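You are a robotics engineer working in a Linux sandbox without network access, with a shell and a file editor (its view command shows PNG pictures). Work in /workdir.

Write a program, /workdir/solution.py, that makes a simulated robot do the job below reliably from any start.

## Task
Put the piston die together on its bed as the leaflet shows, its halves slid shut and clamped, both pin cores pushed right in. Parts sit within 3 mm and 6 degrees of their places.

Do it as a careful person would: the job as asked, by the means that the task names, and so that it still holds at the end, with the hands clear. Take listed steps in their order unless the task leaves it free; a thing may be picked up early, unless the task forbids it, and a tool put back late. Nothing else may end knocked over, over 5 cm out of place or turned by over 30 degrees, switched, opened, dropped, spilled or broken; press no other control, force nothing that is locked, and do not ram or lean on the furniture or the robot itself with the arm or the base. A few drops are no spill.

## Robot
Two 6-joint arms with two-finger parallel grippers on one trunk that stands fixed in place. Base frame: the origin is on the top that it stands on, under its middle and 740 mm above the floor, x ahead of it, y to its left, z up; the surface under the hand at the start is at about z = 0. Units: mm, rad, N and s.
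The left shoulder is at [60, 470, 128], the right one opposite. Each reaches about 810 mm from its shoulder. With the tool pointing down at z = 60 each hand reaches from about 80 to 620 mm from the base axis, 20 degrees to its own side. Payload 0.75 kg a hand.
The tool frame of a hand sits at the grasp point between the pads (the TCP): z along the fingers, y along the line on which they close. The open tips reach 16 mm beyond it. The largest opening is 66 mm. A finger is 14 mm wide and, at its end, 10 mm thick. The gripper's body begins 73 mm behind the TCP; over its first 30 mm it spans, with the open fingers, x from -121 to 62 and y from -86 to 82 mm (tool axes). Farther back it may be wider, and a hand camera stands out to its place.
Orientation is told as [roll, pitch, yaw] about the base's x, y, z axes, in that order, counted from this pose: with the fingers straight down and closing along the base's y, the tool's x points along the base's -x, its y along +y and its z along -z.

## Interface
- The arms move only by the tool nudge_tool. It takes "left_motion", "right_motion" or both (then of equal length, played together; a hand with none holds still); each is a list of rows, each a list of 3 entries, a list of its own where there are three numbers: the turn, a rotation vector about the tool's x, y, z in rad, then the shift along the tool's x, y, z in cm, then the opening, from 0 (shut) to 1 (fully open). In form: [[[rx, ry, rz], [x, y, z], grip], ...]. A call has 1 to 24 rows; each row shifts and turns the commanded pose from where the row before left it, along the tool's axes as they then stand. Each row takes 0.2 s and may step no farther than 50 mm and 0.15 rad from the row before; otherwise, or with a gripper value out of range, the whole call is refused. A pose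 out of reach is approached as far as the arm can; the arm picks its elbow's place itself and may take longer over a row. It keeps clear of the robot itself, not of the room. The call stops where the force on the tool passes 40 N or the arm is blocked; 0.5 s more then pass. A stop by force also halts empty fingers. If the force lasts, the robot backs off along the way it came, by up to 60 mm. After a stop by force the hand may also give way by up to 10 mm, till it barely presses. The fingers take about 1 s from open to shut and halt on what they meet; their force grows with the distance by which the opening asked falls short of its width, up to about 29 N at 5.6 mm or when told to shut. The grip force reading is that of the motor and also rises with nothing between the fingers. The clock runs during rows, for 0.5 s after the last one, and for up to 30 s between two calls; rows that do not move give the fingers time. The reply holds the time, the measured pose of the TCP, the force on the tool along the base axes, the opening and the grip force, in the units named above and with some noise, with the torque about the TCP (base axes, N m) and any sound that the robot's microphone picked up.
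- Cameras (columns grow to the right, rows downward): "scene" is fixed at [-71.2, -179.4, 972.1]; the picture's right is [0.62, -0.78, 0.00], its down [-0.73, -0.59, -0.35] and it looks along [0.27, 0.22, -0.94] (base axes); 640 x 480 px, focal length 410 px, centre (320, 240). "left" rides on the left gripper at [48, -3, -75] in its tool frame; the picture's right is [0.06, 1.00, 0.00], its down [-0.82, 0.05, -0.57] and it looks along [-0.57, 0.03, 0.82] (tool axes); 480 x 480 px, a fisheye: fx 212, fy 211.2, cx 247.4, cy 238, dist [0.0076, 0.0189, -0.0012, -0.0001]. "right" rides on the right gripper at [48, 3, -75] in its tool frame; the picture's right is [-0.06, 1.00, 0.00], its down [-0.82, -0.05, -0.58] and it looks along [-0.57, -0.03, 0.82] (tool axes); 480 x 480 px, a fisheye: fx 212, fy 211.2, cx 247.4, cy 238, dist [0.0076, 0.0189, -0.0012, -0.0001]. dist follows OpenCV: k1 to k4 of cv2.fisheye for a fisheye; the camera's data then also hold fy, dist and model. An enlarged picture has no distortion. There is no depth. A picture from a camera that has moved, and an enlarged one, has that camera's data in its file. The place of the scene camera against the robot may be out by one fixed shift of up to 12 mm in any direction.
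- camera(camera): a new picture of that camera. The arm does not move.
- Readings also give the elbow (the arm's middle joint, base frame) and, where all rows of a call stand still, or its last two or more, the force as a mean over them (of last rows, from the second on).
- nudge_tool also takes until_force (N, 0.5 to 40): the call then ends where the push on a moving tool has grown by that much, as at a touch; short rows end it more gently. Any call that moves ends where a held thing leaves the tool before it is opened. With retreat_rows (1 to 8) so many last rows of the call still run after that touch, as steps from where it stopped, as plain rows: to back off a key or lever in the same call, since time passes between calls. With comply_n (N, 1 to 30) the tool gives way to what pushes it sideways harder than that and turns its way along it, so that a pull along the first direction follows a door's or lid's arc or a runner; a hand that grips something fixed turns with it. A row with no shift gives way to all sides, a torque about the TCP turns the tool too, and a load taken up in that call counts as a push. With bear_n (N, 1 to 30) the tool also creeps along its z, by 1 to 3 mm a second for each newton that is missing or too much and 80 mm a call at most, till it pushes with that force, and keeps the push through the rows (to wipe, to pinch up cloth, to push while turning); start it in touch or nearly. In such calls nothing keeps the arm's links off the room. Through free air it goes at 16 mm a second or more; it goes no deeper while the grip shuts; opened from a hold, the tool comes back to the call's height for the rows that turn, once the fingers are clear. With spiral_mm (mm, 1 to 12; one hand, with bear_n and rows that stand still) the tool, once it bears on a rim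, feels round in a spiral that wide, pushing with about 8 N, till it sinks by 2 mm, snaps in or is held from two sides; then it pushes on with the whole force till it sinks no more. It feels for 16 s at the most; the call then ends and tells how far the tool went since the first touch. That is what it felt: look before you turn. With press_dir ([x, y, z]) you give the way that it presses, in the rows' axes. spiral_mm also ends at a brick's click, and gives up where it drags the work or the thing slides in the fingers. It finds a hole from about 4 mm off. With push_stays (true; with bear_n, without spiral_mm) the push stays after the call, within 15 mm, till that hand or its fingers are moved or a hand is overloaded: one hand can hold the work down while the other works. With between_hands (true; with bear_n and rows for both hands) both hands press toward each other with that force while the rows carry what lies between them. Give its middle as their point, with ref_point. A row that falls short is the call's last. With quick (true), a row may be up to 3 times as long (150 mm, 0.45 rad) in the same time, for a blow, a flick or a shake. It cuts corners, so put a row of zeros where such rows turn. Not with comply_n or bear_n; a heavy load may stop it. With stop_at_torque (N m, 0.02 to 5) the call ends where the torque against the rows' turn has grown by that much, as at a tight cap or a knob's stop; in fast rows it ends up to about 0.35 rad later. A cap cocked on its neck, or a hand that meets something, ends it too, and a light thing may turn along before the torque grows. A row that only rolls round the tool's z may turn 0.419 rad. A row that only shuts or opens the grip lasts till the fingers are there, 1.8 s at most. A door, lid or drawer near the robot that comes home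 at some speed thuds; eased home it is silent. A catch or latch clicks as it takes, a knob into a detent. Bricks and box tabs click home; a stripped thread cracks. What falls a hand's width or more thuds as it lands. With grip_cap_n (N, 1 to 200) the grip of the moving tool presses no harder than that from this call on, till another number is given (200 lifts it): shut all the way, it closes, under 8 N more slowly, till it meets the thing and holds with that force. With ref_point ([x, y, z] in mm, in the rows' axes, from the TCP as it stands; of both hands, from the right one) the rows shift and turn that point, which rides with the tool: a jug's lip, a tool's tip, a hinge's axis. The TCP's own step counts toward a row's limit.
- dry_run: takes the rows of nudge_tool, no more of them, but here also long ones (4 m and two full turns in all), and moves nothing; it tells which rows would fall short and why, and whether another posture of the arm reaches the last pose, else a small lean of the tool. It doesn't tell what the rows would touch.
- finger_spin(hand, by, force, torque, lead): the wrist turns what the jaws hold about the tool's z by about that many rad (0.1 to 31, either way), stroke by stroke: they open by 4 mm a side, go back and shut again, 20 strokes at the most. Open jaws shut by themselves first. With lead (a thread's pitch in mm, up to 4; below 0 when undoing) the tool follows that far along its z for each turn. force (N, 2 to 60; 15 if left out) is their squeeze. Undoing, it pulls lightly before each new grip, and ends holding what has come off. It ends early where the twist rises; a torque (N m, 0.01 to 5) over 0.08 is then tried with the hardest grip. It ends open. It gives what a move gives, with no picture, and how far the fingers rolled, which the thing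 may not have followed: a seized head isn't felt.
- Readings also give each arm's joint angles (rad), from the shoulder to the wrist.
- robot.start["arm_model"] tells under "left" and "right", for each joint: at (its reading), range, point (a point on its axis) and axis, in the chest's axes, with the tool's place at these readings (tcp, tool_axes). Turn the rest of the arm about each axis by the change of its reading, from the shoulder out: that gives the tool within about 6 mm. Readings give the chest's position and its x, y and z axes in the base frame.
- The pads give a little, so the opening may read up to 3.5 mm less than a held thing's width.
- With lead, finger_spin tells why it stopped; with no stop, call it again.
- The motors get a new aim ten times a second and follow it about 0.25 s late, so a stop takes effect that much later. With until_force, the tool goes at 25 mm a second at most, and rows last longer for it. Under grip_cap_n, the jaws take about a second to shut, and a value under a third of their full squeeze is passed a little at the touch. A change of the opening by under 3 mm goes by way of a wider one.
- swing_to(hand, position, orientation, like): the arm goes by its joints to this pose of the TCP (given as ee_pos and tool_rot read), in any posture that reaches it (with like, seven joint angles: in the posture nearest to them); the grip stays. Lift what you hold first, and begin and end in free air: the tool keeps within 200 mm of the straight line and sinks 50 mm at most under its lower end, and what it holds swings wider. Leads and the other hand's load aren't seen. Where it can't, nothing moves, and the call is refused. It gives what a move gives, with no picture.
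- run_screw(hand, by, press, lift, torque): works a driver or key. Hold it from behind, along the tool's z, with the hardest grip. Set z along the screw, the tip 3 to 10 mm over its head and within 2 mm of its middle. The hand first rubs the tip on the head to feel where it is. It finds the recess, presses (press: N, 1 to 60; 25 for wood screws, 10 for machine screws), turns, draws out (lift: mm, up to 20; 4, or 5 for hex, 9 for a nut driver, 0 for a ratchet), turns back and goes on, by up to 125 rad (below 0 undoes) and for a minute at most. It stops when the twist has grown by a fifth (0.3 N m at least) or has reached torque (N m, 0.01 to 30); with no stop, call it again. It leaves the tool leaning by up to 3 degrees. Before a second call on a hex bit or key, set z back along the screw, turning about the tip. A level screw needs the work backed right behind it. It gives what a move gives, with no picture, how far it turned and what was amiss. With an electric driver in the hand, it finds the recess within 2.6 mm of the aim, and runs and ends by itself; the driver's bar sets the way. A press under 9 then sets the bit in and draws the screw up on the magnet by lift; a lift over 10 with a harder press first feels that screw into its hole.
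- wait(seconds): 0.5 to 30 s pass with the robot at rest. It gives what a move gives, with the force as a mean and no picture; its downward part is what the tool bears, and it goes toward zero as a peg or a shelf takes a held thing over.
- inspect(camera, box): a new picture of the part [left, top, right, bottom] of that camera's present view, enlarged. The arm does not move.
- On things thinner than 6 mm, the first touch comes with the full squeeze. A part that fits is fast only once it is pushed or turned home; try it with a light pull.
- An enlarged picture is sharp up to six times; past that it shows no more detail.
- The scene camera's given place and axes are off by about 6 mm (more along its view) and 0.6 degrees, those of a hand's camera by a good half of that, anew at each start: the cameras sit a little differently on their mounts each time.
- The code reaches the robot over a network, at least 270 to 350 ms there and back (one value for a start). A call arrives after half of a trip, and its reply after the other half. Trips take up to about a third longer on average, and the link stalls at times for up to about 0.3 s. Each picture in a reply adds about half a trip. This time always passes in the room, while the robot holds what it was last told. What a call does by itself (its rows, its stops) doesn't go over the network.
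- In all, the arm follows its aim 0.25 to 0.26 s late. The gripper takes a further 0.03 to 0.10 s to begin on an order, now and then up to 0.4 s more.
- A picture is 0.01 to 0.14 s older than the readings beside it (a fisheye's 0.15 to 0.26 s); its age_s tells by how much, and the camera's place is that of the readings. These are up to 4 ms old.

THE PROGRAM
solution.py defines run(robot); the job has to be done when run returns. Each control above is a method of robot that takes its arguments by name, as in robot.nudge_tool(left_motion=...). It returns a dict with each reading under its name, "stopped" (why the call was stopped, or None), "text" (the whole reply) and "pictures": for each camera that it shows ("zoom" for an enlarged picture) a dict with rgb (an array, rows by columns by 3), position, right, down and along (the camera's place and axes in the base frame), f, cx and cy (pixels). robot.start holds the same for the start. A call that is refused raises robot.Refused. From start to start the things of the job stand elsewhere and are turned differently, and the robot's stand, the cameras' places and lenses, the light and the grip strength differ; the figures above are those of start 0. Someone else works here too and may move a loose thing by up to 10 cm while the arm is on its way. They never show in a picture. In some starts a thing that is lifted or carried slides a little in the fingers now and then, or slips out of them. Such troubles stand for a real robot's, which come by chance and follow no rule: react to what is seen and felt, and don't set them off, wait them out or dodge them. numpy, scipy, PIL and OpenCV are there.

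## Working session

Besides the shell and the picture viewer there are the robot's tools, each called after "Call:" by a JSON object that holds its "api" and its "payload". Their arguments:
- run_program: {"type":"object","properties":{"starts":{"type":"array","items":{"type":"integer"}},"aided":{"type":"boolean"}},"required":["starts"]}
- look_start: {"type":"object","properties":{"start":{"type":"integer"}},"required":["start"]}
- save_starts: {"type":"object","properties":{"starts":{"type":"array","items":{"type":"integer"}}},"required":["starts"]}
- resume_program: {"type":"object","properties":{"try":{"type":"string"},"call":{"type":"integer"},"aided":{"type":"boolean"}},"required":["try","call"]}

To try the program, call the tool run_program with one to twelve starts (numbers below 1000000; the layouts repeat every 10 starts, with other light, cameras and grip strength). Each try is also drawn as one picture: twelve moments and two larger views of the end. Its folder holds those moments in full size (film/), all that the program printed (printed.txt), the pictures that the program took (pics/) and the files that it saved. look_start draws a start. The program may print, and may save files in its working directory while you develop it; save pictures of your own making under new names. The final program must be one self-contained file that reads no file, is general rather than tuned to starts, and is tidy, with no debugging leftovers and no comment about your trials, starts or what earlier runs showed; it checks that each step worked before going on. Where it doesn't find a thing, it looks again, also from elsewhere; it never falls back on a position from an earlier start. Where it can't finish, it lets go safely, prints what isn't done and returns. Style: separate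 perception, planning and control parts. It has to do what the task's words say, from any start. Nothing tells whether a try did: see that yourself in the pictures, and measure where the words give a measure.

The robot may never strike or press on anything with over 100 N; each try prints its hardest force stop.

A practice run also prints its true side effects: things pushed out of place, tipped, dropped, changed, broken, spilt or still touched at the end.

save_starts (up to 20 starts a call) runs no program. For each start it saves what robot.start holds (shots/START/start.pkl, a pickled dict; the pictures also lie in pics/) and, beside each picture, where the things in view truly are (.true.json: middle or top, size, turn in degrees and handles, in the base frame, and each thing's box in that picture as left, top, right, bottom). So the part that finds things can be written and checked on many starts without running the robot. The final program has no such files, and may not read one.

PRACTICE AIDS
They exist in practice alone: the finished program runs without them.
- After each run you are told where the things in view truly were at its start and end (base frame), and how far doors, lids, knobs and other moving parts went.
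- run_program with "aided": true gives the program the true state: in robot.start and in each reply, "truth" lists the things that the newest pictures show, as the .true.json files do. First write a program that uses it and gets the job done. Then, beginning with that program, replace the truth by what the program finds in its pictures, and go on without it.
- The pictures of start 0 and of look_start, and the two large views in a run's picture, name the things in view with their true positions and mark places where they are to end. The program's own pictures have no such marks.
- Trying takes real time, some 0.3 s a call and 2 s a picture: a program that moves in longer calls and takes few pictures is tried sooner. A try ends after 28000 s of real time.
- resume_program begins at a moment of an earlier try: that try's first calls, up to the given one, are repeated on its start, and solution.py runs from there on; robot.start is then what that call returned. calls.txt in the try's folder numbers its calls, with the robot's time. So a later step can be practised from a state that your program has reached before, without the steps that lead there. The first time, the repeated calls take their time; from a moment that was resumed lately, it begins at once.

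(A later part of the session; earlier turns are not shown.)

```bash
cd /workdir; cat src/45_plan*
```

```text
# =============================================================================================
# Planning: grasps and routes
# =============================================================================================

ALL_ROUND = range(0, 360, 15)
ALONG_X, ALONG_Y = (90, 270), (0, 180)
LEANS, ANY_LEAN = (0, 10, -10, 20, -20, 32, -32, 41, -41, 49, -49), range(0, 360, 10)


def grips(point, width, spins, leans, axes=np.eye(3)):
    """(pose of the tool, width) for fingertips that close on a point of a part, at some turns
    about its z and some leans about the line of closing."""
    turns = [axes @ about_z(spin) @ POINTING_DOWN @ about_y(lean) for spin in spins for lean in leans]
    return [(Pose(point - R @ PAD, R), width) for R in turns]


def slanting_grips(point, width, leans):
    """Grips across a part's x with the fingers pointing toward its y, or away for leans below 0."""
    return grips(point, width, [90], [-lean for lean in leans]) + grips(point, width, [270], leans)


def end_grips(name, aside=0.0):
    mesh = KINDS[name].mesh
    return grips(mesh.centre + [0, aside, 0], mesh.high[2] - mesh.low[2], ALONG_Y, ANY_LEAN, about_x(90))


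def half_grips(side):
    return (grips((-6, side * 30.5, 42), 11.5, [0], LEANS[:5])
            + grips((-1, side * 30.5, 42), 11.5, [180], LEANS[:5]))


# The grips with which a part can be fitted.
GRIPS = {
    "side core": grips((0, 11.8, 21), 10.9, ALONG_Y, LEANS[:7]) + slanting_grips((0, 10.5, 18), 35.0, (41, 49)),
    "wedge core": grips((0, 0, 15), 38.2, ALONG_X, LEANS),
    "left half": half_grips(1),
    "right half": half_grips(-1),
    "clamp": grips((0, 0, 26.5), 15.8, ALONG_X, LEANS) + grips((0, 0, 24), 30.0, ALONG_Y, LEANS),
    "pin core": grips((0, 0, 12), 21.2, ALONG_Y, [90 + lean for lean in LEANS]),
    "dowel": grips((0, 0, 20.5), 9.9, ALL_ROUND, LEANS),
    "ring insert": grips((0, 0, 7), 51.8, ALL_ROUND, LEANS[:5]),
    "foam filter": grips((0, 0, 13.5), 24.0, ALL_ROUND, LEANS),
    "crown die": grips((0, 0, 16), 37.7, ALL_ROUND, LEANS[:7]),
    "pouring cup": grips((0, 0, 35), 41.5, ALL_ROUND, LEANS),
    "feeder sleeve": grips((0, 0, 23), 26.1, ALL_ROUND, LEANS),
}

# More grips, with which a part that has fallen can be moved into the open or turned over.
SPARE_GRIPS = {
    "side core": end_grips("side core"),
    "wedge core": end_grips("wedge core") + grips((0, 0, 15), 38.2, ALONG_X, ANY_LEAN),
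    "clamp": (grips((0, 0, 26.5), 15.8, ALONG_X, ANY_LEAN) + grips((0, 0, 24), 30.0, ALONG_Y, ANY_LEAN)
              + end_grips("clamp", 12) + end_grips("clamp", -12)),
    "pin core": end_grips("pin core") + grips((0, 0, 12), 21.2, ALONG_Y, ANY_LEAN),
    "dowel": end_grips("dowel") + grips((0, 0, 15), 9.9, ALONG_Y, ANY_LEAN),
    "foam filter": end_grips("foam filter") + grips((0, 0, 8.5), 24.0, ALONG_Y, ANY_LEAN),
    "pouring cup": (grips((0, 0, 35), 41.5, ALL_ROUND[::3], ANY_LEAN)
                    + grips((0, 0, 9), 32.2, ALL_ROUND[::3], ANY_LEAN)),
    "feeder sleeve": end_grips("feeder sleeve") + grips((0, 0, 18), 26.1, ALONG_Y, ANY_LEAN),
}

# How far apart the fingertips stand to press on the rim of a hollow part.
RIMS = {"ring insert": 46, "crown die": 31, "pouring cup": 38, "feeder sleeve": 20}

# The squeeze for parts that may not bear the full one (N).
GENTLY = {"foam filter": 20}

HULLS = [Mesh(finger_faces(-6.0, FINGERTIPS[2])), KNUCKLE]
# The fingers' rail, the bracket and the camera on either side of it, and the wrist.
BODY_HULLS = [Mesh(prism(rectangle(*sides), back, front, BLACK)) for *sides, back, front in (
    (-38, 32, -86, 86, -103, -71), (-121, -38, -28, 28, -142, -93), (32, 63, -15, 15, -96, -68),
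    (-50, 50, -50, 50, -260, -103))]


def robot_points():
    """Points on the trunk's pole and on the arms' bases, in the base frame."""
    pole = [at_height(circle(radius, -0.17 * max(z - 40, 0)), z)
            for z in range(0, 420, 8) for radius in [52 if z < 40 else 36 if z < 100 else 22]]
    bases = [at_height(circle(radius, 60, y, 72), z) for y in (-470, 470)
             for z in range(0, 200, 8) for radius in ((105, 95, 85, 75) if z < 24 else (62,))]
    return np.concatenate(pole + bases)


ROBOT_POINTS = robot_points()


class Obstacles:
    """Points on all that the gripper must keep clear of."""

    def __init__(self, bench, base, *but):
        self.low = np.vstack([np.zeros(3)] + [thing.pose(thing.kind.points) for thing in bench.known(*but)])
        self.card = bench.leaflet(KINDS["leaflet"].points) if bench.leaflet else np.zeros((0, 3))
        self.robot, self.nearby, self.bed = base(ROBOT_POINTS), {}, bench.bed.pose
        self.clamps = np.vstack([np.zeros(3)] + [thing.pose(thing.kind.points[::3]) for thing in bench.known(*but)
                                                 if thing.fitted and thing.name == "clamp"])

    def _near(self, tool):
        """The things' points round the fingers, and a thinner cloud of those under the gripper's body."""
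        key = tuple(np.round(tool.t[:2] / 20))
        if key not in self.nearby:
            away = np.linalg.norm(self.low[:, :2] - 20 * np.array(key), axis=1)
            self.nearby[key] = np.r_[self.low[away < 65], self.low[(away >= 65) & (away < 240)][::7]]
        return self.nearby[key]

    @staticmethod
    def _distance(points, tool, opening, least):
        local = tool.inverse(points)
        beside = np.c_[local[:, 0], np.abs(local[:, 1]) - opening / 2, local[:, 2]]
        for hulls, cloud in ((HULLS, beside), (BODY_HULLS, local)):
            for hull in hulls:
                near = cloud[((cloud > hull.low - abs(least)) & (cloud < hull.high + abs(least))).all(1)]
                if len(near):
                    least = min(least, (near @ hull.normals.T - hull.offsets).max(1).min())
        return least

    def room(self, tool, opening):
        """How far the gripper is from the things and the table, and, less a margin, from the rest."""
        lowest = min(tool(hull.points + [0, side * opening / 2, 0])[:, 2].min()
                     for hull in HULLS[:1] + BODY_HULLS for side in (-1, 1))
        return min(self._distance(self._near(tool), tool, opening, 10), 3 * lowest, self.headroom(tool, opening))

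    def crowding(self, tool, opening):
        """By how much the gripper fails to give the fitted clamps a wide berth; a touch would shift them."""
        return 12 - self._distance(self.clamps, tool, opening, 12)

    def headroom(self, tool, opening):
        """Room from the tall things; the robot has the last word on how near it may come to itself."""
        card, robot = (self._distance(points[np.abs(points[:, :2] - tool.t[:2]).max(1) < 260], tool, opening, 30)
                       for points in (self.card, self.robot))
        return (min(card, max(robot, robot / 10)) - 4) / 2

    def height_near(self, *places):
        """The height of the tallest thing near the line through the places."""
        tops = [HALF_HEIGHT]
        for start, end in zip(places, places[1:]):
            along = np.clip((self.low[:, :2] - start[:2]) @ unit(end[:2] - start[:2]),
                            0, np.linalg.norm(end[:2] - start[:2]))
            off = self.low[:, :2] - start[:2] - along[:, None] * unit(end[:2] - start[:2])
            tops.append(self.low[np.linalg.norm(off, axis=1) < 100, 2].max(initial=0))
        return max(tops)

    def leave_free(self, points):
        """Whether a thing with these points can be put down from above."""
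        low, high = points.min(0), points.max(0)
        near = self.low[((self.low > low + [-8, -8, 2]) & (self.low < high + [8, 8, 100])).all(1)]
        return not len(near) or cdist(near[:, :2], points[:, :2]).min() > 8

    def free_spots(self, radius):
        """Spots on the bed and on the table to put a thing down on, the roomiest and nearest first."""
        points, ranked, chosen = np.r_[self.low, self.card, self.robot][::3], [], []
        for spot in [self.bed([-13, y, BED_TOP]) for y in (-62, 62)] + [
                np.array([x, y, 0.0]) for x in range(60, 400, 25) for y in range(-400, 401, 25)]:
            room = np.linalg.norm((points[points[:, 2] > spot[2] + 2] - spot)[:, :2], axis=1).min()
            if room > radius + 8:
                ranked.append((min(room, 80) + 3 * spot[2] - np.linalg.norm(spot - self.bed.t) / 8, spot))
        for _, spot in sorted(ranked, key=lambda one: -one[0]):
            if all(np.linalg.norm(spot - other) > 45 for other in chosen):
                chosen.append(spot)
        return chosen


def line(start, end, step=35.0):
    """Poses along a straight move, one for each row."""
    change = end.minus(start)
    count = math.ceil(max(np.linalg.norm(change[:3]) / step, np.linalg.norm(change[3:]) / 0.12,
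                          1e-6))
    return [start.toward(end, k / count) for k in range(1, count + 1)]


def posture_for(calibration, pose):
    """The joint angles for a pose with the elbow up and the forearm unrolled."""
    linkage = calibration.linkage
    reach = (pose.t - 200 * pose.R[:, 2] - linkage.points[1])[:2]
    home = (linkage.points[4] - linkage.points[1])[:2]
    waist = linkage.home[0] + linkage.axes[0, 2] * math.radians(wrap(math.degrees(
        math.atan2(reach[1], reach[0]) - math.atan2(home[1], home[0]))))
    guess = np.array([waist, 0.0, 1.6, 0.0, 1.5, 0.0])
    tool, jacobian = linkage.forward(guess)
    twist = tool.R.T @ pose.R
    guess[5] = math.radians(Pose(R=twist).yaw) * np.sign(jacobian[3:, 5] @ tool.R[:, 2])
    angles = calibration.angles_for(pose, guess)
    angles[5] = wrap(angles[5], 2 * math.pi)
    return angles


def strain(calibration, pose):
    """How near a pose takes the arm to the ends of its joints: 0 if far, infinite if beyond."""
    angles = posture_for(calibration, pose)
    margins = np.min([angles - calibration.linkage.range[:, 0], calibration.linkage.range[:, 1] - angles], 0)
    margins[2] = min(margins[2], 0.6 * angles[2] - 0.1)
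    missed = np.linalg.norm(calibration.tool(angles).t - pose.t) > 1
    return math.inf if missed or margins.min() < 0.08 else 12 * np.maximum(0.35 - margins, 0).sum()


def sweep(calibration, start, end):
    """Poses along the straight line from start to end, turning each joint the way that it can."""
    first, last = posture_for(calibration, start), posture_for(calibration, end)
    change = end.minus(start)
    count = 1 + math.ceil(max(np.linalg.norm(change[:3]) / 38, np.linalg.norm(change[3:]) / 0.125,
                              abs(last[5] - first[5]) / 0.14))
    shares = np.r_[(np.arange(count) + 0.5) / count, 1]
    turns = [calibration.tool(first + share * (last - first)).R for share in shares[:-1]] + [end.R]
    return [Pose(start.t + share * change[:3], R) for share, R in zip(shares, turns)]


def routes(calibration, obstacles, start, end, hanging):
    """Ways from start to end: up, over the things and round the tall obstacles, and down.
    Those with room to spare come first."""
    middle = np.array([220.0, np.clip((start.t[1] + end.t[1]) / 2, -220, 220), 0.0])
    out = np.array([220.0, np.clip(start.t[1], -260, 260), 0.0])
    back = np.array([220.0, np.clip(end.t[1], -260, 260), 0.0])
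    cramped = []
    for stops in ([], [Pose(middle, start.R)], [Pose(middle, end.R)], [Pose(out, start.R), Pose(back, end.R)],
                  [Pose(middle, start.R), Pose(middle, end.R)]):
        corners = [start] + stops + [end]
        height = obstacles.height_near(*(corner.t for corner in corners)) + hanging + 25
        corners = [corner.shifted(UP * max(0.0, height - corner.t[2])) for corner in corners]
        over = [pose for here, there in zip(corners, corners[1:]) for pose in sweep(calibration, here, there)]
        room = min(obstacles.headroom(pose, FULL_GAP) for pose in over)
        poses = line(start, corners[0], 25) + over + line(corners[-1], end, 20)
        if room > min(8, *(obstacles.headroom(corners[k], FULL_GAP) - 1 for k in (0, -1))):
            yield poses
        else:
            cramped.append((room, poses))
    yield from (poses for _, poses in sorted(cramped, key=lambda one: -one[0]))


def vantages(calibration, obstacles, point, height, side):
    """Poses of the tool from which its camera looks down on a point of the table."""
    for share in (0.0, 0.4):
        x, y = point[:2] + share * ([220, 150 * side] - point[:2])
        poses = [Pose([x, y, height], about_z(side * yaw) @ POINTING_DOWN) for yaw in (-20, -80, 40, -140)]
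        yield from [pose for pose in poses
                    if strain(calibration, pose) < 3 and obstacles.headroom(pose, FULL_GAP) > 4][:2]


class Grasp:
    """A way to move a part: the pose that it is taken to have, the tool's pose on it, the openings in
    which the fingers come and go, and the turn about its z that the part is to end with."""

    def __init__(self, source, pose, width):
        self.source, self.pose, self.width, self.release = source, pose, width, min(width + 7, FULL_GAP)
        self.cost = self.opening = self.spin = None
        self.refused = False


def readings_of(kind, pose):
    """The poses that a thing may be taken to have. A round one that lies is rolled so that its y
    is level, and may be taken by either end if they are alike."""
    if kind.repeats or not 45 < pose.tilt < 135:
        return [pose]
    across = unit(np.cross(UP, pose.R[:, 2]))
    pose = Pose(pose.t, np.c_[np.cross(across, pose.R[:, 2]), across, pose.R[:, 2]])
    return [pose] + [pose @ Pose(2 * kind.mesh.centre, ON_ITS_HEAD)] * (kind.name in REVERSIBLE)


def leaning(tool):
    return 180 - tool.tilt


class GraspPlanner:
    """Finds ways for one hand to take a thing through some places at its seat. A way costs more
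    for each lean, strained joint and narrow gap, and more than EASY if the gripper would touch."""

    STEEPEST, EASY = 52, 30

    def __init__(self, calibration, obstacles, thing, places):
        self.calibration, self.obstacles, self.thing, self.places = calibration, obstacles, thing, places
        self.costs = {}

    def spots(self):
        return self.obstacles.free_spots(min(self.thing.kind.mesh.radius, 40))

    def _cost(self, tool, opening, rises=(0, 10, 25)):
        if leaning(tool) > self.STEEPEST:
            return math.inf
        key = (*np.round(tool.t, 1), *np.round(tool.R, 2).flat, opening)
        if key not in self.costs:
            cost = leaning(tool) / 8 + max(strain(self.calibration, tool.shifted(UP * rise)) for rise in (0, 65))
            if math.isfinite(cost):
                room = min(self.obstacles.room(tool.shifted(UP * rise), opening) for rise in rises)
                cost += 16 / (min(room, 10) + 1) if room > 0.3 else self.EASY - 8 * room
                cost += self.obstacles.crowding(tool, opening)
            self.costs[key] = cost
        return self.costs[key]

    def _holds(self, pose, spare=False):
        """The grasps from above on the thing at this pose, with the fingertips kept off its floor."""
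        kind, grasps = self.thing.kind, []
        floor = pose(kind.mesh.points)[:, 2].min()
        known = GRIPS[kind.name] + SPARE_GRIPS.get(kind.name, []) * spare
        for source, (grip, width) in itertools.product(readings_of(kind, pose), known):
            tool = source @ grip
            if leaning(tool) < self.STEEPEST and abs(tool.R[2, 1]) < (0.6 if kind.repeats else 0.2):
                lack = np.clip(floor + 1.8 - tool(HULLS[0].points)[:, 2].min(), 0, 4)
                grasps.append(Grasp(source, source.inverse @ tool.shifted(UP * lack), width))
        return grasps

    def _rated(self, grasp, limit, seated=True):
        """The grasp, with its cost at the seat and then that of taking hold."""
        tool, repeats, grasp.cost = grasp.source @ grasp.pose, self.thing.kind.repeats, 0.0
        if seated:
            grasp.cost, grasp.spin = min(
                (max(self._cost(place @ placed(yaw=spin) @ grasp.pose, grasp.release) for place in self.places), spin)
                for spin in (range(0, 360, 360 // repeats) if repeats else ALL_ROUND))
        if grasp.cost < limit:
            cost, grasp.opening = min((self._cost(tool, opening, (0, 8, 20, 40)) + extra, opening) for opening, extra
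                                      in ((min(grasp.width + 14, FULL_GAP), 0), (grasp.release, 2)))
            grasp.cost += cost + 10 * sum(np.linalg.norm(tool.minus(tried) / np.repeat([40, 0.4], 3)) < 1
                                          for tried in self.thing.tried)
        return grasp

    def grasps(self, pose, limit):
        """Yields the grasps from a pose to the seat, the best first; those that lean more are rated
        only if need be."""
        ranks, rated = {}, []
        for grasp in self._holds(pose):
            ranks.setdefault(round(leaning(grasp.source @ grasp.pose) / 10), []).append(grasp)
        for rank in sorted(ranks):
            rated = sorted(rated + [self._rated(grasp, limit) for grasp in ranks[rank]], key=lambda one: one.cost)
            while rated and rated[0].cost < min(12 + 3 * rank, limit):
                yield rated.pop(0)
        yield from (grasp for grasp in rated if grasp.cost < limit)

    def _lay_downs(self, source, limit):
        """Yields (grasp, pose, the pose that it then rests in) to lay the thing down in the open."""
        kind = self.thing.kind
        grasps = [self._rated(grasp, limit, False) for grasp in self._holds(source, True)]
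        grasps = sorted((grasp for grasp in grasps if grasp.cost < limit), key=lambda one: one.cost)
        spots = [spot for spot in self.spots if np.linalg.norm(spot - source(kind.mesh.centre)) > 45]
        for spot, way_up in itertools.product(spots[:10], [(R, R) for R in kind.rests] + ROLLS.get(kind.name, [])):
            usable = [grasp for grasp in grasps if leaning(Pose(R=way_up[0]) @ grasp.pose) < self.STEEPEST]
            for yaw in range(0, 360 * bool(usable), 30):
                pose, at_rest = (kind.resting(about_z(yaw) @ R, spot) for R in way_up)
                if self.obstacles.leave_free(pose(kind.points[::5])):
                    fitting = (grasp for grasp in [grasp for grasp in usable if not grasp.refused][:5]
                               if self._cost(pose @ grasp.pose, grasp.release) < 16)
                    yield from ((grasp, pose, at_rest) for grasp in itertools.islice(fitting, 1))

    def detours(self, source, planners, limit):
        """Yields (grasp, pose) to lay the thing down where one of the planners can take it on to its seat.
        Beyond the easy ways, a pose that needs further detours will do too, the more upright the better."""
        longer = []
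        for grasp, pose, at_rest in self._lay_downs(source, limit):
            if any(any(planner.grasps(at_rest, self.EASY - 4)) for planner in planners):
                yield grasp, pose
            elif limit > self.EASY:
                longer.append((grasp, pose, at_rest))
        longer.sort(key=lambda way: way[0].cost + way[2].tilt / 5)
        proven = (way for way in longer[:40]
                  if any(any(planner.detours(way[2], planners, self.EASY)) for planner in planners))
        yield from (way[:2] for way in itertools.chain(proven, longer) if not way[0].refused)
```

```bash
cd /workdir; cat src/70_job.py
```

```text
# =============================================================================================
# The job
# =============================================================================================

# Where a hand goes to look over its side of the table: x, y, z, turn, and the fingers' opening.
OUTLOOKS = [(215, 150, 215, -20, 66), (320, 270, 200, -20, 35), (110, 190, 190, -80, 15)]
SPARE_OUTLOOKS = [(250, 60, 250, 0, 66), (180, 100, 250, -45, 66), (290, 130, 240, -70, 66)]
# Points of the table's left side to look down on when something is missing.
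NOOKS = [(60, 80), (40, 280), (200, 330), (350, 300), (340, 90), (200, 180)]
RACKS = {"left": ["core rack", "pin rack"], "right": ["dowel rack", "pin rack"]}
LOOSE = ["left half", "right half", "crown die", "clamp", "clamp", "pouring cup", "foam filter",
         "feeder sleeve", "ring insert"]
ATTEMPTS, SEARCHES, PATIENCE = 8, 3, 420.0


class Job:
    def __init__(self, robot):
        self.bench, self.occupants, self.mishaps = Bench(), {}, (Trouble, robot.Refused)
        self.hands = [Hand(robot, self.bench, side) for side in ("right", "left")]
        self.racks = {side: [self.bench.add(name) for name in names] for side, names in RACKS.items()}
        self.loose = [self.bench.add(name) for name in LOOSE]
        bed, die = self.bed_frame, self.die_frame
        self.seats = [
            Seat("right side core", "side core", bed, placed(0, 0, DISC_TOP, 180), 15, 6, play=1.0),
            Seat("left side core", "side core", bed, placed(0, 0, DISC_TOP), 15, 6, play=1.0),
            Seat("wedge core", "wedge core", bed, placed(0, 0, DISC_TOP), 46, 7, play=1.0),
            Seat("left half", "left half", bed, placed(0, 0, BED_TOP), 8, 2.5, play=1.1, slide=(0, 32, 0)),
            Seat("right half", "right half", bed, placed(0, 0, BED_TOP), 8, 2.5, play=1.1, slide=(0, -32, 0)),
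            Seat("far clamp", "clamp", die, placed(50.7, 0, 28), 18, 7, play=1.4),
            Seat("near clamp", "clamp", die, placed(-77.5, 0, 28), 18, 7, play=1.4),
            Seat("left pin core", "pin core", die, Pose([0, 44, 20.3], LYING), 26, 6, way=(0, -1, 0)),
            Seat("right pin core", "pin core", die, Pose([0, -44, 20.3], LYING.T), 26, 6, way=(0, 1, 0)),
            Seat("ring insert", "ring insert", die, placed(0, 0, 38), 10, 8.5, short=6),
            Seat("left dowel", "dowel", die, placed(29, 26, 38), 10, 4.5),
            Seat("right dowel", "dowel", die, placed(29, -26, 38), 10, 4.5),
            Seat("foam filter", "foam filter", die, placed(-50, 0, 39), 9, 5.5),
            Seat("crown die", "crown die", die, placed(0, 0, 48), 18, 4),
            Seat("pouring cup", "pouring cup", die, placed(-50, 0, 48), 7, 3.5),
            Seat("feeder sleeve", "feeder sleeve", self.crown_frame, placed(0, 0, 10), 14, 7),
        ]

    def named(self, name):
        return [thing for thing in self.bench.things if thing.name == name]

    def bed_frame(self):
        return self.bench.bed.pose

    def die_frame(self):
        left, right = self.named("left half")[0].pose, self.named("right half")[0].pose
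        middle = left.toward(right, 0.5)
        return placed(*middle.t[:2], BED_TOP, middle.yaw)

    def crown_frame(self):
        return self.named("crown die")[0].pose

    def use(self, hand):
        for other in self.hands:
            if other is not hand:
                other.park()
        return hand

    def nearest_hands(self, y):
        return sorted(self.hands, key=lambda hand: -hand.sign * y)

    def look_round(self, hand):
        """Takes a hand over its side of the table and finds the bed and the racks. Gives the views."""
        views = []
        for number, (*place, opening) in enumerate(OUTLOOKS + SPARE_OUTLOOKS):
            if number >= len(OUTLOOKS) and len(views) > 1:
                break
            self.use(hand).travel(hand.over(*place), opening)
            view = hand.eye.look()
            hand.eye.measure_fingers(hand.eye.last.picture)
            views += [view] if view else []
            for rack in self.racks[hand.arm.hand]:
                if rack.pose is None:
                    self.bench.find(rack, views)
        if not views:
            raise Trouble("the bed isn't to be seen")
        return views

    def survey(self):
        """Looks over the table with each hand, and finds all that is on it."""
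        for hand in self.hands:
            if hand.arm.cramped:
                hand.arm.unwind()
        views = [view for hand in self.hands for view in self.look_round(hand)]
        self.bench.leaflet = find_leaflet(views, self.bench.scenery())
        for thing in self.loose:
            self.bench.find(thing, views)

    def overlook(self, point, count, height=170):
        """Takes a hand to places above a point, one after another."""
        hand = self.use(self.nearest_hands(point[1] - self.bench.bed.pose.t[1] / 2)[0])
        reachable = (pose for pose in vantages(hand.calibration, hand.obstacles(), point, height, hand.sign)
                     if hand.arm.can_follow(hand.route(hand.arm.pose, pose)))
        for pose in itertools.islice(reachable, count):
            hand.travel(pose, FULL_GAP)
            yield hand

    def look_closer(self, thing, places):
        """Makes sure, from right above it, of a fallen part and of the way up that it lies."""
        pose, centre, thing.doubted = thing.pose, thing.centre, True
        for hand in self.overlook(centre, 2, max(centre[2] + 70, 120)):
            hand.eye.look()
            if self.bench.find_again(thing, [hand.eye.look(centre) or hand.eye.last], places + [pose]):
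                return True
        thing.lift()
        return False

    def seek(self, thing, seat):
        """Looks for a thing round its last place, and then all over the table."""
        if thing.pose is not None:
            thing.lose(thing.centre)
        points = [np.array([x, side * y, 0.0]) for side in (1, -1) for x, y in NOOKS]
        places, hands = [thing.former] if thing.former else [], []
        if thing.lost_at is not None:
            points.sort(key=lambda point: np.linalg.norm(point - thing.lost_at))
            hands = self.overlook(thing.lost_at, 3)
            if np.linalg.norm((thing.lost_at - seat.pose.t)[:2]) < 65:
                places += [seat.pose.shifted(seat.way_out * out) for out in (0, 6, 13, 22, 32)]
        for hand in itertools.chain(hands, *(self.overlook(point, 1) for point in points)):
            views = [hand.eye.look() or hand.eye.last]
            found = self.bench.find_again(thing, views, places) if thing.loose else self.bench.find(thing, views)
            if found:
                self.hands[0].note("glimpsed", thing.name, thing.pose.t, thing.pose.tilt, thing.pose.yaw)
            if found and (not thing.fallen or self.look_closer(thing, places)):
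                self.hands[0].note("found", thing.name, thing.pose.t, thing.pose.tilt, thing.pose.yaw)
                if thing.lost_at is not None and np.linalg.norm(thing.centre - thing.lost_at) > 10:
                    thing.tried = []
                return
        thing.vain_searches += 1

    def part_for(self, seat):
        """The part that is to go into a seat. Such parts, or their rack, are sought if they are missing."""
        for thing in self.bench.missing():
            names = [thing.name] + [name for name, _ in SEATS.get(thing.name, [])]
            if seat.name in names and thing.vain_searches < SEARCHES:
                self.seek(thing, seat)
        things = [thing for thing in self.named(seat.name) if not thing.fitted and thing not in self.bench.missing()]
        if not things:
            raise Trouble(f"the {seat.name} isn't to be seen")
        return min(things, key=lambda thing: (not thing.fallen, np.linalg.norm(thing.centre - seat.before(100).t)))

    def moves(self, thing, seat):
        """Yields (hand, grasp, goal) to move a part to its seat or to a spot on its way: easy ones first."""
        short = seat.enough - 2.5 if thing.pose.tilt > 45 and not seat.level else seat.short
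        places = [seat.before(short), seat.pose.shifted(-short * seat.way), seat.before(seat.entry + 12)]
        planners = {hand: GraspPlanner(hand.calibration, hand.obstacles(thing), thing, places)
                    for hand in self.nearest_hands(thing.centre[1] - seat.pose.t[1] / 2)}
        for limit in (GraspPlanner.EASY, 44):
            for hand, planner in planners.items():
                for grasp in itertools.islice(planner.grasps(thing.pose, limit), 20):
                    yield hand, grasp, seat.spun(grasp.spin)
            for hand, planner in planners.items():
                for grasp, pose in itertools.islice(planner.detours(thing.pose, planners.values(), limit), 12):
                    yield hand, grasp, Seat(None, thing.name, Pose, pose, 2, 3, play=2.0)

    def choose(self, thing, seat):
        """The first of the moves that the arm can make."""
        for hand, grasp, goal in self.moves(thing, seat):
            start, end = grasp.source @ grasp.pose, goal.before(goal.short) @ grasp.pose
            if self.use(hand).arm.can_follow(hand.route(hand.arm.pose, start) + hand.route(start, end)):
                thing.pose = grasp.source
                thing.tried.append(start)
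                return hand, grasp, goal
            grasp.refused = True
        thing.doubted = True
        raise Trouble(f"no grasp reaches the {seat.name}")

    def fit(self, seat):
        for _ in range(4):
            thing = self.part_for(seat)
            if thing.fallen and seat.holds(thing.pose):
                return self.review(thing, seat)
            hand, grasp, goal = self.choose(thing, seat)
            hand.note("grasp", hand.arm.hand, grasp.cost, grasp.width, leaning(thing.pose @ grasp.pose), leaning(goal.pose @ grasp.pose), goal.label or (goal.pose.t[0], goal.pose.t[1], goal.pose.t[2], goal.pose.tilt))
            hand.pick(thing, grasp)
            hand.insert(goal)
            if goal.label:
                return self.confirm(hand, thing, goal)
            thing.former, thing.tried = goal.pose, []
            thing.lose(goal.pose(thing.kind.mesh.centre), fallen=True)
        raise Trouble(f"the {seat.name} can't be brought into the right grasp")

    def review(self, thing, seat):
        """Takes a hand to a part that is in its seat, and confirms it from there."""
        centre = seat.pose(thing.kind.mesh.centre)
        hand = self.use(self.nearest_hands(centre[1] - self.bench.bed.pose.t[1] / 2)[0])
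        if seat.level:
            hand.travel(Pose(seat.pose([0, 0, 12]) + 52 * UP, about_z(-90 * hand.sign) @ POINTING_DOWN), FULL_GAP)
        else:
            next(self.overlook(centre, 1, centre[2] + 70), None)
        hand.eye.look()
        self.confirm(hand, thing, seat)

    def confirm(self, hand, thing, seat):
        """Checks that a part sits in its seat once it is let go of, and presses it in if it stands out."""
        proud, thing.fallen = seat.short, False
        for _ in range(3):
            for _ in range(3 * bool(proud)):
                if hand.press(seat, proud + 1):
                    break
            pose = hand.eye.measure(thing, seat.guesses(), seat.spread, 0.89 if seat.unguided else 0.68)
            if pose is None:
                thing.lose(seat.pose.t, fallen=True)
                raise Trouble(f"the {thing.name} isn't in its place")
            thing.put(pose, SEATED, SEATED)
            if seat.slide.any() and abs(pose.t[2] - BED_TOP) < 2.5 and pose.tilt < 3:
                thing.put(placed(*pose.t[:2], BED_TOP, pose.yaw), SLIDING, SLIDING)
            thing.way_out = -seat.way
            pressed, (proud, beside, turned_by) = bool(proud), seat.miss(thing.pose)
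            hand.note("done", seat.frame().R.T @ (pose.t - seat.pose.t), turned_by)
            deep = proud < (1.3 if seat.level and not pressed else 2.4)
            if deep and beside < (1.8 if seat.unguided else 2.3) and turned_by < 5:
                thing.fitted, self.occupants[seat.label] = True, thing
                return
            if deep and seat.unguided:
                hand.shift(thing, seat)
                proud = 0
            elif proud < max(0.75 * beside, 1.0):
                break
        raise Trouble(f"the {thing.name} isn't right home")

    def attempt(self, label, step, *arguments):
        """Carries out a step; if it goes wrong, says so and frees the hands. Tells whether it worked."""
        try:
            step(*arguments)
            return True
        except self.mishaps as mishap:
            print(f"{label}: {mishap}")
        for hand in self.hands:
            with contextlib.suppress(*self.mishaps):
                if hand.arm.held:
                    hand.put_back()
                elif hand.arm.pose.t[2] < 130:
                    hand.rise()
        return False

    def complete(self, seat):
        """Tries to fill a seat while the attempts and the time for planning them last."""
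        end = time.process_time() + PATIENCE
        return any(self.attempt(seat.label, self.fit, seat) for _ in range(ATTEMPTS) if time.process_time() < end)

    def settle(self, seat):
        """Looks at a pin core or a clamp once more, as the later work may have shifted it, and puts it right."""
        return any(self.attempt(seat.label, self.review, self.occupants[seat.label], seat) for _ in range(3))

    def carry_out(self):
        """Does the job in the leaflet's order. Gives the seats that are left undone."""
        undone = list(self.seats)
        if any(self.attempt("looking round", self.survey) for _ in range(3)):
            while undone and self.complete(undone[0]):
                undone.pop(0)
        movable = [seat for seat in self.seats[::-1] if seat.level or seat.unguided]
        undone = undone or [seat for seat in movable if not self.settle(seat)]
        for hand in self.hands:
            self.attempt("parking", hand.park)
        return undone


def run(robot):
    undone = Job(robot).carry_out()
    print("Not done: " + ", ".join(seat.label for seat in undone) if undone else "The die is put together.")
```

```bash
cd /workdir; cat src/60_skills.py
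```

```text
# =============================================================================================
# Control: picking parts up and fitting them
# =============================================================================================

class Trouble(Exception):
    """A step went wrong in a way that calls for a new start of it."""


class Seat:
    """Where a part belongs. It goes in along `way`, and meets its mouth `entry` mm before the end.
    The fingers take it to `short` mm before the end, and may leave it if it sticks within `enough`;
    a half is then slid from `slide` mm away."""

    def __init__(self, label, name, frame, pose, entry, enough, play=0.8, way=(0, 0, -1), short=0.0,
                 slide=(0, 0, 0)):
        self.label, self.name, self.frame, self.local = label, name, frame, pose
        self.entry, self.enough, self.play, self.short = entry, enough, play, short
        self.local_way, self.local_slide = np.array(way, float), np.array(slide, float)
        self.level, self.unguided = way[2] == 0, name == "clamp"
        self.spread = (0.3, 1.0, 0.1) if self.level else (3.0, 0.5, 0.7) if self.unguided else (0.5, 0.5, 1.0)
        self.mouths = [entry] + [15.0] * (entry > 30)
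        mesh = KINDS[name].mesh
        self.tip = np.r_[mesh.centre[:2] * (KINDS[name].repeats == 1), mesh.low[2]]

    def spun(self, degrees):
        """The same seat, for the part turned about its z."""
        seat = copy.copy(self)
        seat.local = self.local @ placed(yaw=degrees)
        return seat

    @property
    def pose(self):
        return self.frame() @ self.local

    @property
    def way(self):
        return self.frame().R @ self.local_way

    @property
    def slide(self):
        return self.frame().R @ self.local_slide

    @property
    def way_out(self):
        return unit(self.slide) if self.slide.any() else -self.way

    def before(self, distance):
        """The part's pose so far before the end of its way in."""
        return self.pose.shifted(self.slide - distance * self.way)

    def guesses(self):
        """The poses in which a part may be found once it is let go of: in its place, or short of it."""
        shifts = [self.way_out * out for out in (0, 4, 8, 13)]
        shifts += [self.pose.R[:, 0] * along for along in (2, -2, 4, -4, 6, -6)] * self.unguided
        return [self.pose.shifted(shift) for shift in shifts]

    def miss(self, pose):
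        """How far a part at this pose stands out, how far it lies beside its way, and by how many
        degrees it is turned."""
        kind, relative, away = KINDS[self.name], self.pose.inverse @ pose, self.pose.t - pose.t
        spun = wrap(relative.yaw, 360 / kind.repeats) if kind.repeats else 0.0
        return away @ self.way, np.linalg.norm(np.cross(away, self.way)), math.hypot(relative.tilt, spun)

    def holds(self, pose):
        """Whether a part at this pose is at least on its way in."""
        proud, beside, turned_by = self.miss(pose)
        return beside < 3 and abs(proud) < self.entry + 2 and turned_by < 12


class Hand:
    """An arm with its camera, and what they can do together."""

    def __init__(self, robot, bench, side):
        self.bench, self.arm = bench, Arm(robot, side)
        self.eye, self.calibration = Eye(robot, bench, self.arm), self.arm.calibration
        self.sign, self.parked = 1 if side == "left" else -1, False
        self.grasp, self.taken_at, self.leaving = None, None, []

    def obstacles(self, *but):
        return Obstacles(self.bench, self.calibration.base, *but)

    def routes(self, start, end):
        arm = self.arm
        load = arm.hold(arm.held.kind.mesh.points) if arm.held else np.zeros((1, 3))
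        hanging = max(FINGERTIPS[2], -(load @ start.R[2]).min())
        return routes(self.calibration, self.obstacles(), start, end, hanging)

    def route(self, start, end):
        return next(self.routes(start, end))

    def follow(self, poses, **options):
        """Moves through the poses; tells whether nothing stopped the arm."""
        arm, self.parked = self.arm, False
        through = arm.follow(poses, **options)
        if arm.held and ("left the tool" in (arm.stopped or "") or arm.gap < self.grasp.width / 2):
            thing, arm.held = arm.held, None
            thing.lose(arm.pose(arm.hold(thing.kind.mesh.centre)), fallen=True)
            raise Trouble(f"the {thing.name} slipped out of the fingers")
        return through

    def go(self, pose, step, **options):
        return self.follow(line(self.arm.pose, pose, step), **options)

    def travel(self, pose, opening=None):
        """Goes to a pose clear of everything; by another way, if the arm can't take the first."""
        arm, leaving, self.leaving = self.arm, self.leaving, []
        poses = leaving + self.route(leaving[-1] if leaving else arm.pose, pose)
        for _ in range(3):
            if self.follow(poses + [pose], opening=opening):
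                return
            if arm.cramped:
                arm.unwind()
            poses = next(filter(arm.can_follow, self.routes(arm.pose, pose)), None)
            if poses is None:
                break
        raise Trouble("the arm was stopped on its way")

    def over(self, x, y, z, yaw):
        """A pose of the tool pointing down, given for the left hand and mirrored for the right."""
        return self.calibration.base @ Pose([x, self.sign * y, z], about_z(self.sign * yaw) @ POINTING_DOWN)

    def park(self):
        if not self.parked:
            self.travel(self.over(260, 400, 220, 0), FULL_GAP)
        self.parked = True

    def rise(self, way=UP):
        """Lifts the fingers from among the things."""
        pose, self.leaving = self.arm.pose, []
        self.arm.relax()
        self.follow([pose.shifted(way * rise) for rise in (3, 8, 15, 23, 32)])

    def note(self, *words):
        pass

    # Picking up

    def approach(self, thing, grasp):
        """Brings the open fingers round a thing, looking at it again on the way."""
        def above(rise):
            return (thing.pose @ grasp.pose).shifted(UP * rise)

        def sighted(focus=None):
            thing.sighted = False
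            if not self.eye.look(focus) and focus is not None:
                self.eye.look()
            return thing.sighted and not thing.doubted

        tips = above(0)(FINGERTIPS)[2]
        top = thing.pose(thing.kind.mesh.points)[:, 2].max() - tips
        high = max(top + 32, 62 - tips)
        self.travel(above(high), grasp.opening)
        there = sighted() or not thing.doubted and self.go(above(high), 8) and sighted()
        there = there and self.go(above(top + 5), 8, fine=(PAD, UP)) and sighted(above(0)(PAD))
        if not (there and self.close_in(above(0))):
            thing.doubted = True
            raise Trouble(f"something keeps the fingers from the {thing.name}" if there else
                          f"the {thing.name} isn't where it was")

    def close_in(self, goal):
        """Lowers the open fingers to a pose, and anew if they come to rest off it."""
        miss = -UP
        for step in (4, 3, 3, 3):
            if miss[2] > 0:
                self.go(goal.shifted(UP * 7), 4)
            if not self.go(goal, step, fine=(PAD, UP)):
                return False
            miss = goal(PAD) - self.arm.pose(PAD)
            self.note("at grasp", goal.inverse(self.arm.pose(PAD)) - PAD)
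            if np.linalg.norm(miss[:2]) < 1.6 and abs(miss[2]) < 1.5:
                break
        return np.abs(miss).max() < 3

    def pick(self, thing, grasp):
        arm, self.grasp = self.arm, grasp
        self.approach(thing, grasp)
        arm.shut(GENTLY.get(thing.name, 200))
        if not grasp.width - 4.5 < arm.gap < grasp.width + 2.5:
            thing.doubted = True
            self.let_go()
            raise Trouble(f"the fingers missed the {thing.name}")
        thing.lift()
        self.taken_at, arm.held, arm.gripped = arm.pose, thing, arm.pose.inverse @ thing.former
        arm.gripped = arm.hold = arm.gripped.shifted([0, -arm.gripped(grasp.pose(PAD))[1], 0])
        self.eye.see_gripped(self.look_at_hand())
        arm.relax()
        self.leaving = [arm.pose.shifted(thing.way_out * out) for out in (2, 5, 10, 16, 24, 34)]

    def let_go(self, pushing=False, way=UP):
        """Opens the fingers and lifts them clear; if so told, they keep half of their push till then."""
        self.arm.relax(0.5 if pushing else 1.0)
        self.arm.open(self.grasp.release)
        self.arm.held = None
        self.rise(way)

    # Putting in

    def look_at_hand(self):
        arm = self.arm
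        foot = arm.hold([0, 0, arm.held.kind.mesh.low[2]])
        return self.eye.look(arm.pose((foot + FINGERTIPS) / 2)) or self.eye.last

    def watch(self):
        """The held part's pose on the bench, from a new picture."""
        self.eye.see_held(self.look_at_hand())
        return self.arm.pose @ self.arm.hold

    def offset(self, seat):
        """How far the held part's tip still has to go, and how far it lies beside its way."""
        miss = seat.before(0)(seat.tip) - self.arm.pose(self.arm.hold(seat.tip))
        return miss @ seat.way, seat.way * (miss @ seat.way) - miss

    def advance(self, seat, distance, aside=(0, 0, 0), step=3.0, touching=False):
        """Moves the held part to so far before the end of its way. An aim beyond the end is drawn toward
        the shoulder, since the arm stretches out as it presses down."""
        hold, goal = self.arm.hold, seat.before(distance).shifted(aside)
        stretch = 0.2 * seat.way[2] * min(distance, 0) * unit((goal.t - self.arm.linkage.points[0]) * [1, 1, 0])
        return self.go(goal.shifted(-stretch) @ hold.inverse, step, touching=touching,
                       fine=(hold(seat.tip), seat.way))

    def centre(self, seat):
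        """Lowers a part that nothing guides along x in small steps, till it is right over its place."""
        for distance in (7.0, 5.5, 4.0, 3.0, 2.0):
            self.advance(seat, distance)
            self.note("centre", *self.offset(seat))
            if abs(self.offset(seat)[1][0]) < 0.8 and distance < 6:
                break

    def line_up(self, seat, aside):
        """Brings the held part to just before the seat's mouth."""
        for gap in (6.5, 4.5, 3.0, 2.0, 1.5, 1.0):
            if not self.advance(seat, seat.entry + gap, aside, 5):
                raise Trouble(f"the {seat.name} met something on its way")
            turned_by = seat.miss(self.watch())[2]
            left, beside = self.offset(seat)
            self.note("line", left - seat.entry, beside - aside, turned_by)
            if left < seat.entry + 9 and np.linalg.norm(beside - aside) < seat.play and turned_by < 1.8:
                break

    def feed(self, seat, aside):
        """Feeds the part in, by strides short enough to press only lightly on what stops it.
        Tells whether it has got far enough."""
        left, stalls, end, astray = self.offset(seat)[0], 0, seat.short - 4, False
        while stalls < 3:
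            mouth = max((mouth for mouth in seat.mouths if mouth < left + 2), default=None)
            aim = max(end if mouth is None else min(mouth, left) - 4, left - 10) - 2 * stalls
            if seat.unguided and 8 < left < seat.entry - 2.5 and not stalls:
                self.centre(seat)
                aim = end
            through = self.advance(seat, aim, aside, touching=True)
            before, (left, beside) = left, self.offset(seat)
            self.note("feed", left, beside, self.arm.force)
            if left < seat.short + 1.2 and (seat.short or aim <= end + 1):
                break
            stalls = stalls + 1 if before - left < 1.2 else 0
            astray = left > seat.entry - 2 and np.linalg.norm(beside - aside) > seat.play + 0.8
            if not through or astray or stalls and -self.arm.force @ seat.way > 10 + 5 * seat.level:
                break
        if left > seat.short + 1.2:
            self.watch()
            self.note("fed", *self.offset(seat))
        return self.offset(seat)[0] < seat.enough and not astray

    def slide_home(self, seat):
        self.arm.relax()
        for beyond in (3, 6, 10):
            self.go(seat.pose.shifted(-beyond * seat.way_out) @ self.arm.hold.inverse, 4, touching=True)
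            gap = (self.watch().t - seat.pose.t) @ seat.way_out
            self.note("slid", gap, self.arm.force)
            if gap < 0.9:
                return
        raise Trouble(f"the {seat.name} doesn't slide shut")

    def shift(self, thing, seat):
        """Takes hold of a part that sits beside its place, and slides it there."""
        planner = GraspPlanner(self.calibration, self.obstacles(thing), thing, [seat.pose])
        grasp = next(planner.grasps(thing.pose, planner.EASY), None)
        if grasp is None:
            raise Trouble(f"no grasp reaches the {thing.name}")
        self.pick(thing, grasp)
        aside = np.zeros(3)
        for _ in range(5):
            self.advance(seat, max(self.offset(seat)[0], 0.5), aside, touching=True)
            self.watch()
            beside = self.offset(seat)[1]
            self.note("shifted", *self.offset(seat))
            if abs(beside[0]) < 0.7:
                break
            aside = aside - 0.5 * beside
        self.let_go()

    def insert(self, seat):
        """Carries the held part to a seat, puts it in and lets go of it."""
        hover = seat.before(seat.entry + 18).shifted(UP * 14 * (1 + seat.way[2]))
        self.travel(hover @ self.arm.hold.inverse)
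        self.eye.look()
        self.watch()
        across = unit(np.cross(seat.way, seat.frame().R[:, 0]))
        for tries, angle in enumerate((None, None, None, 90, 270, 0, 180)):
            aside = np.zeros(3) if angle is None else 1.2 * turn(seat.way * math.radians(angle)) @ across
            self.line_up(seat, aside)
            if self.feed(seat, aside):
                if seat.slide.any():
                    self.slide_home(seat)
                return self.let_go(seat.level, UP if seat.label else -self.arm.pose.R[:, 2])
            self.advance(seat, seat.entry + 12, step=4, touching=True)
            if tries and self.arm.slid and not self.arm.held.socketed:
                break
            self.watch()
        raise Trouble(f"the {seat.name} doesn't go in")

    def crosswise(self, tool, opening):
        """The tool's axes after a quarter turn where it stands, if the arm can make one either way."""
        poses = [Pose(tool.t, about_z(quarter) @ tool.R) for quarter in (90, -90)]
        obstacles, roll = self.obstacles(), self.arm.angles[5]
        for pose in sorted(poses, key=lambda pose: abs(posture_for(self.calibration, pose)[5])):
            if (strain(self.calibration, pose) < 3 and abs(posture_for(self.calibration, pose)[5] - roll) < 2.2
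                    and obstacles.headroom(pose, opening) > 4 and self.arm.can_follow(line(self.arm.pose, pose))):
                return pose.R
        return tool.R

    def press(self, seat, proud):
        """Pushes a part that stands so far out of its seat home with the fingertips, and tells whether
        they got there. A rim is pressed across the line of the last hold, about which it may have tipped."""
        arm, way, corner = self.arm, seat.way, FINGERTIPS
        top = seat.pose(np.r_[seat.tip[:2], KINDS[seat.name].mesh.high[2]])
        R = pointed(arm.pose.R, -UP, 1 - 10 / max(leaning(arm.pose), 10))
        if seat.level:
            R = pointed(R, unit(0.5 * way - UP))
            corner = np.array([1 + 8 * np.sign(way @ R[:, 0]), 0, 17])
        elif seat.name in RIMS:
            R = self.crosswise(Pose(top + UP * (proud + 24), pointed(R, -UP)), RIMS[seat.name])

        def at(back, rise=0.0):
            return Pose(top - back * way + rise * UP - R @ corner, R)

        ready, above = at(proud + 6), at(proud + 6, 18)
        arm.open(RIMS.get(seat.name, 5))
        self.follow(line(arm.pose, above, 12) + line(above, ready, 6), fine=(corner, way))
        self.eye.look(top)
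        for beyond in (2, 5) if seat.level else (3, 7):
            self.go(at(-beyond), 3, touching=True, fine=(corner, way))
            short = (top - arm.pose(corner)) @ way
            self.note("pressed", (top - arm.pose(corner)), arm.force)
            if short < 1.0:
                break
        self.follow([at(0), at(4), at(6, 4), at(6, 12)], touching=True)
        self.follow([at(6, 22)], opening=max(arm.opening, 30))
        return short < 2.5

    def set_down(self):
        """Lowers the held part onto the spot that it was taken from, and lets go of it."""
        thing, points = self.arm.held, self.arm.held.kind.mesh.points
        sagged = thing.former(points)[:, 2].min() - (self.taken_at @ self.arm.hold)(points)[:, 2].min()
        down = self.taken_at.shifted(UP * max(sagged, 0))
        self.travel(down.shifted(thing.way_out * 30))
        self.go(down, 4, touching=True, fine=(PAD, UP))
        self.let_go()

    def put_back(self):
        """Gets rid of what the hand holds, where it was taken from."""
        thing = self.arm.held
        try:
            if thing.socketed:
                self.insert(Seat("its socket", thing.name, Pose, thing.former, 10 + 5 * (thing.name != "dowel"), 6))
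            else:
                self.set_down()
            thing.put(thing.former, FOUND, thing.drift)
        except Trouble:
            if self.arm.held:
                self.go(self.arm.pose.shifted(-12 * UP), 4, touching=True)
                thing.lose(self.arm.pose.t, fallen=True)
                self.let_go()
```

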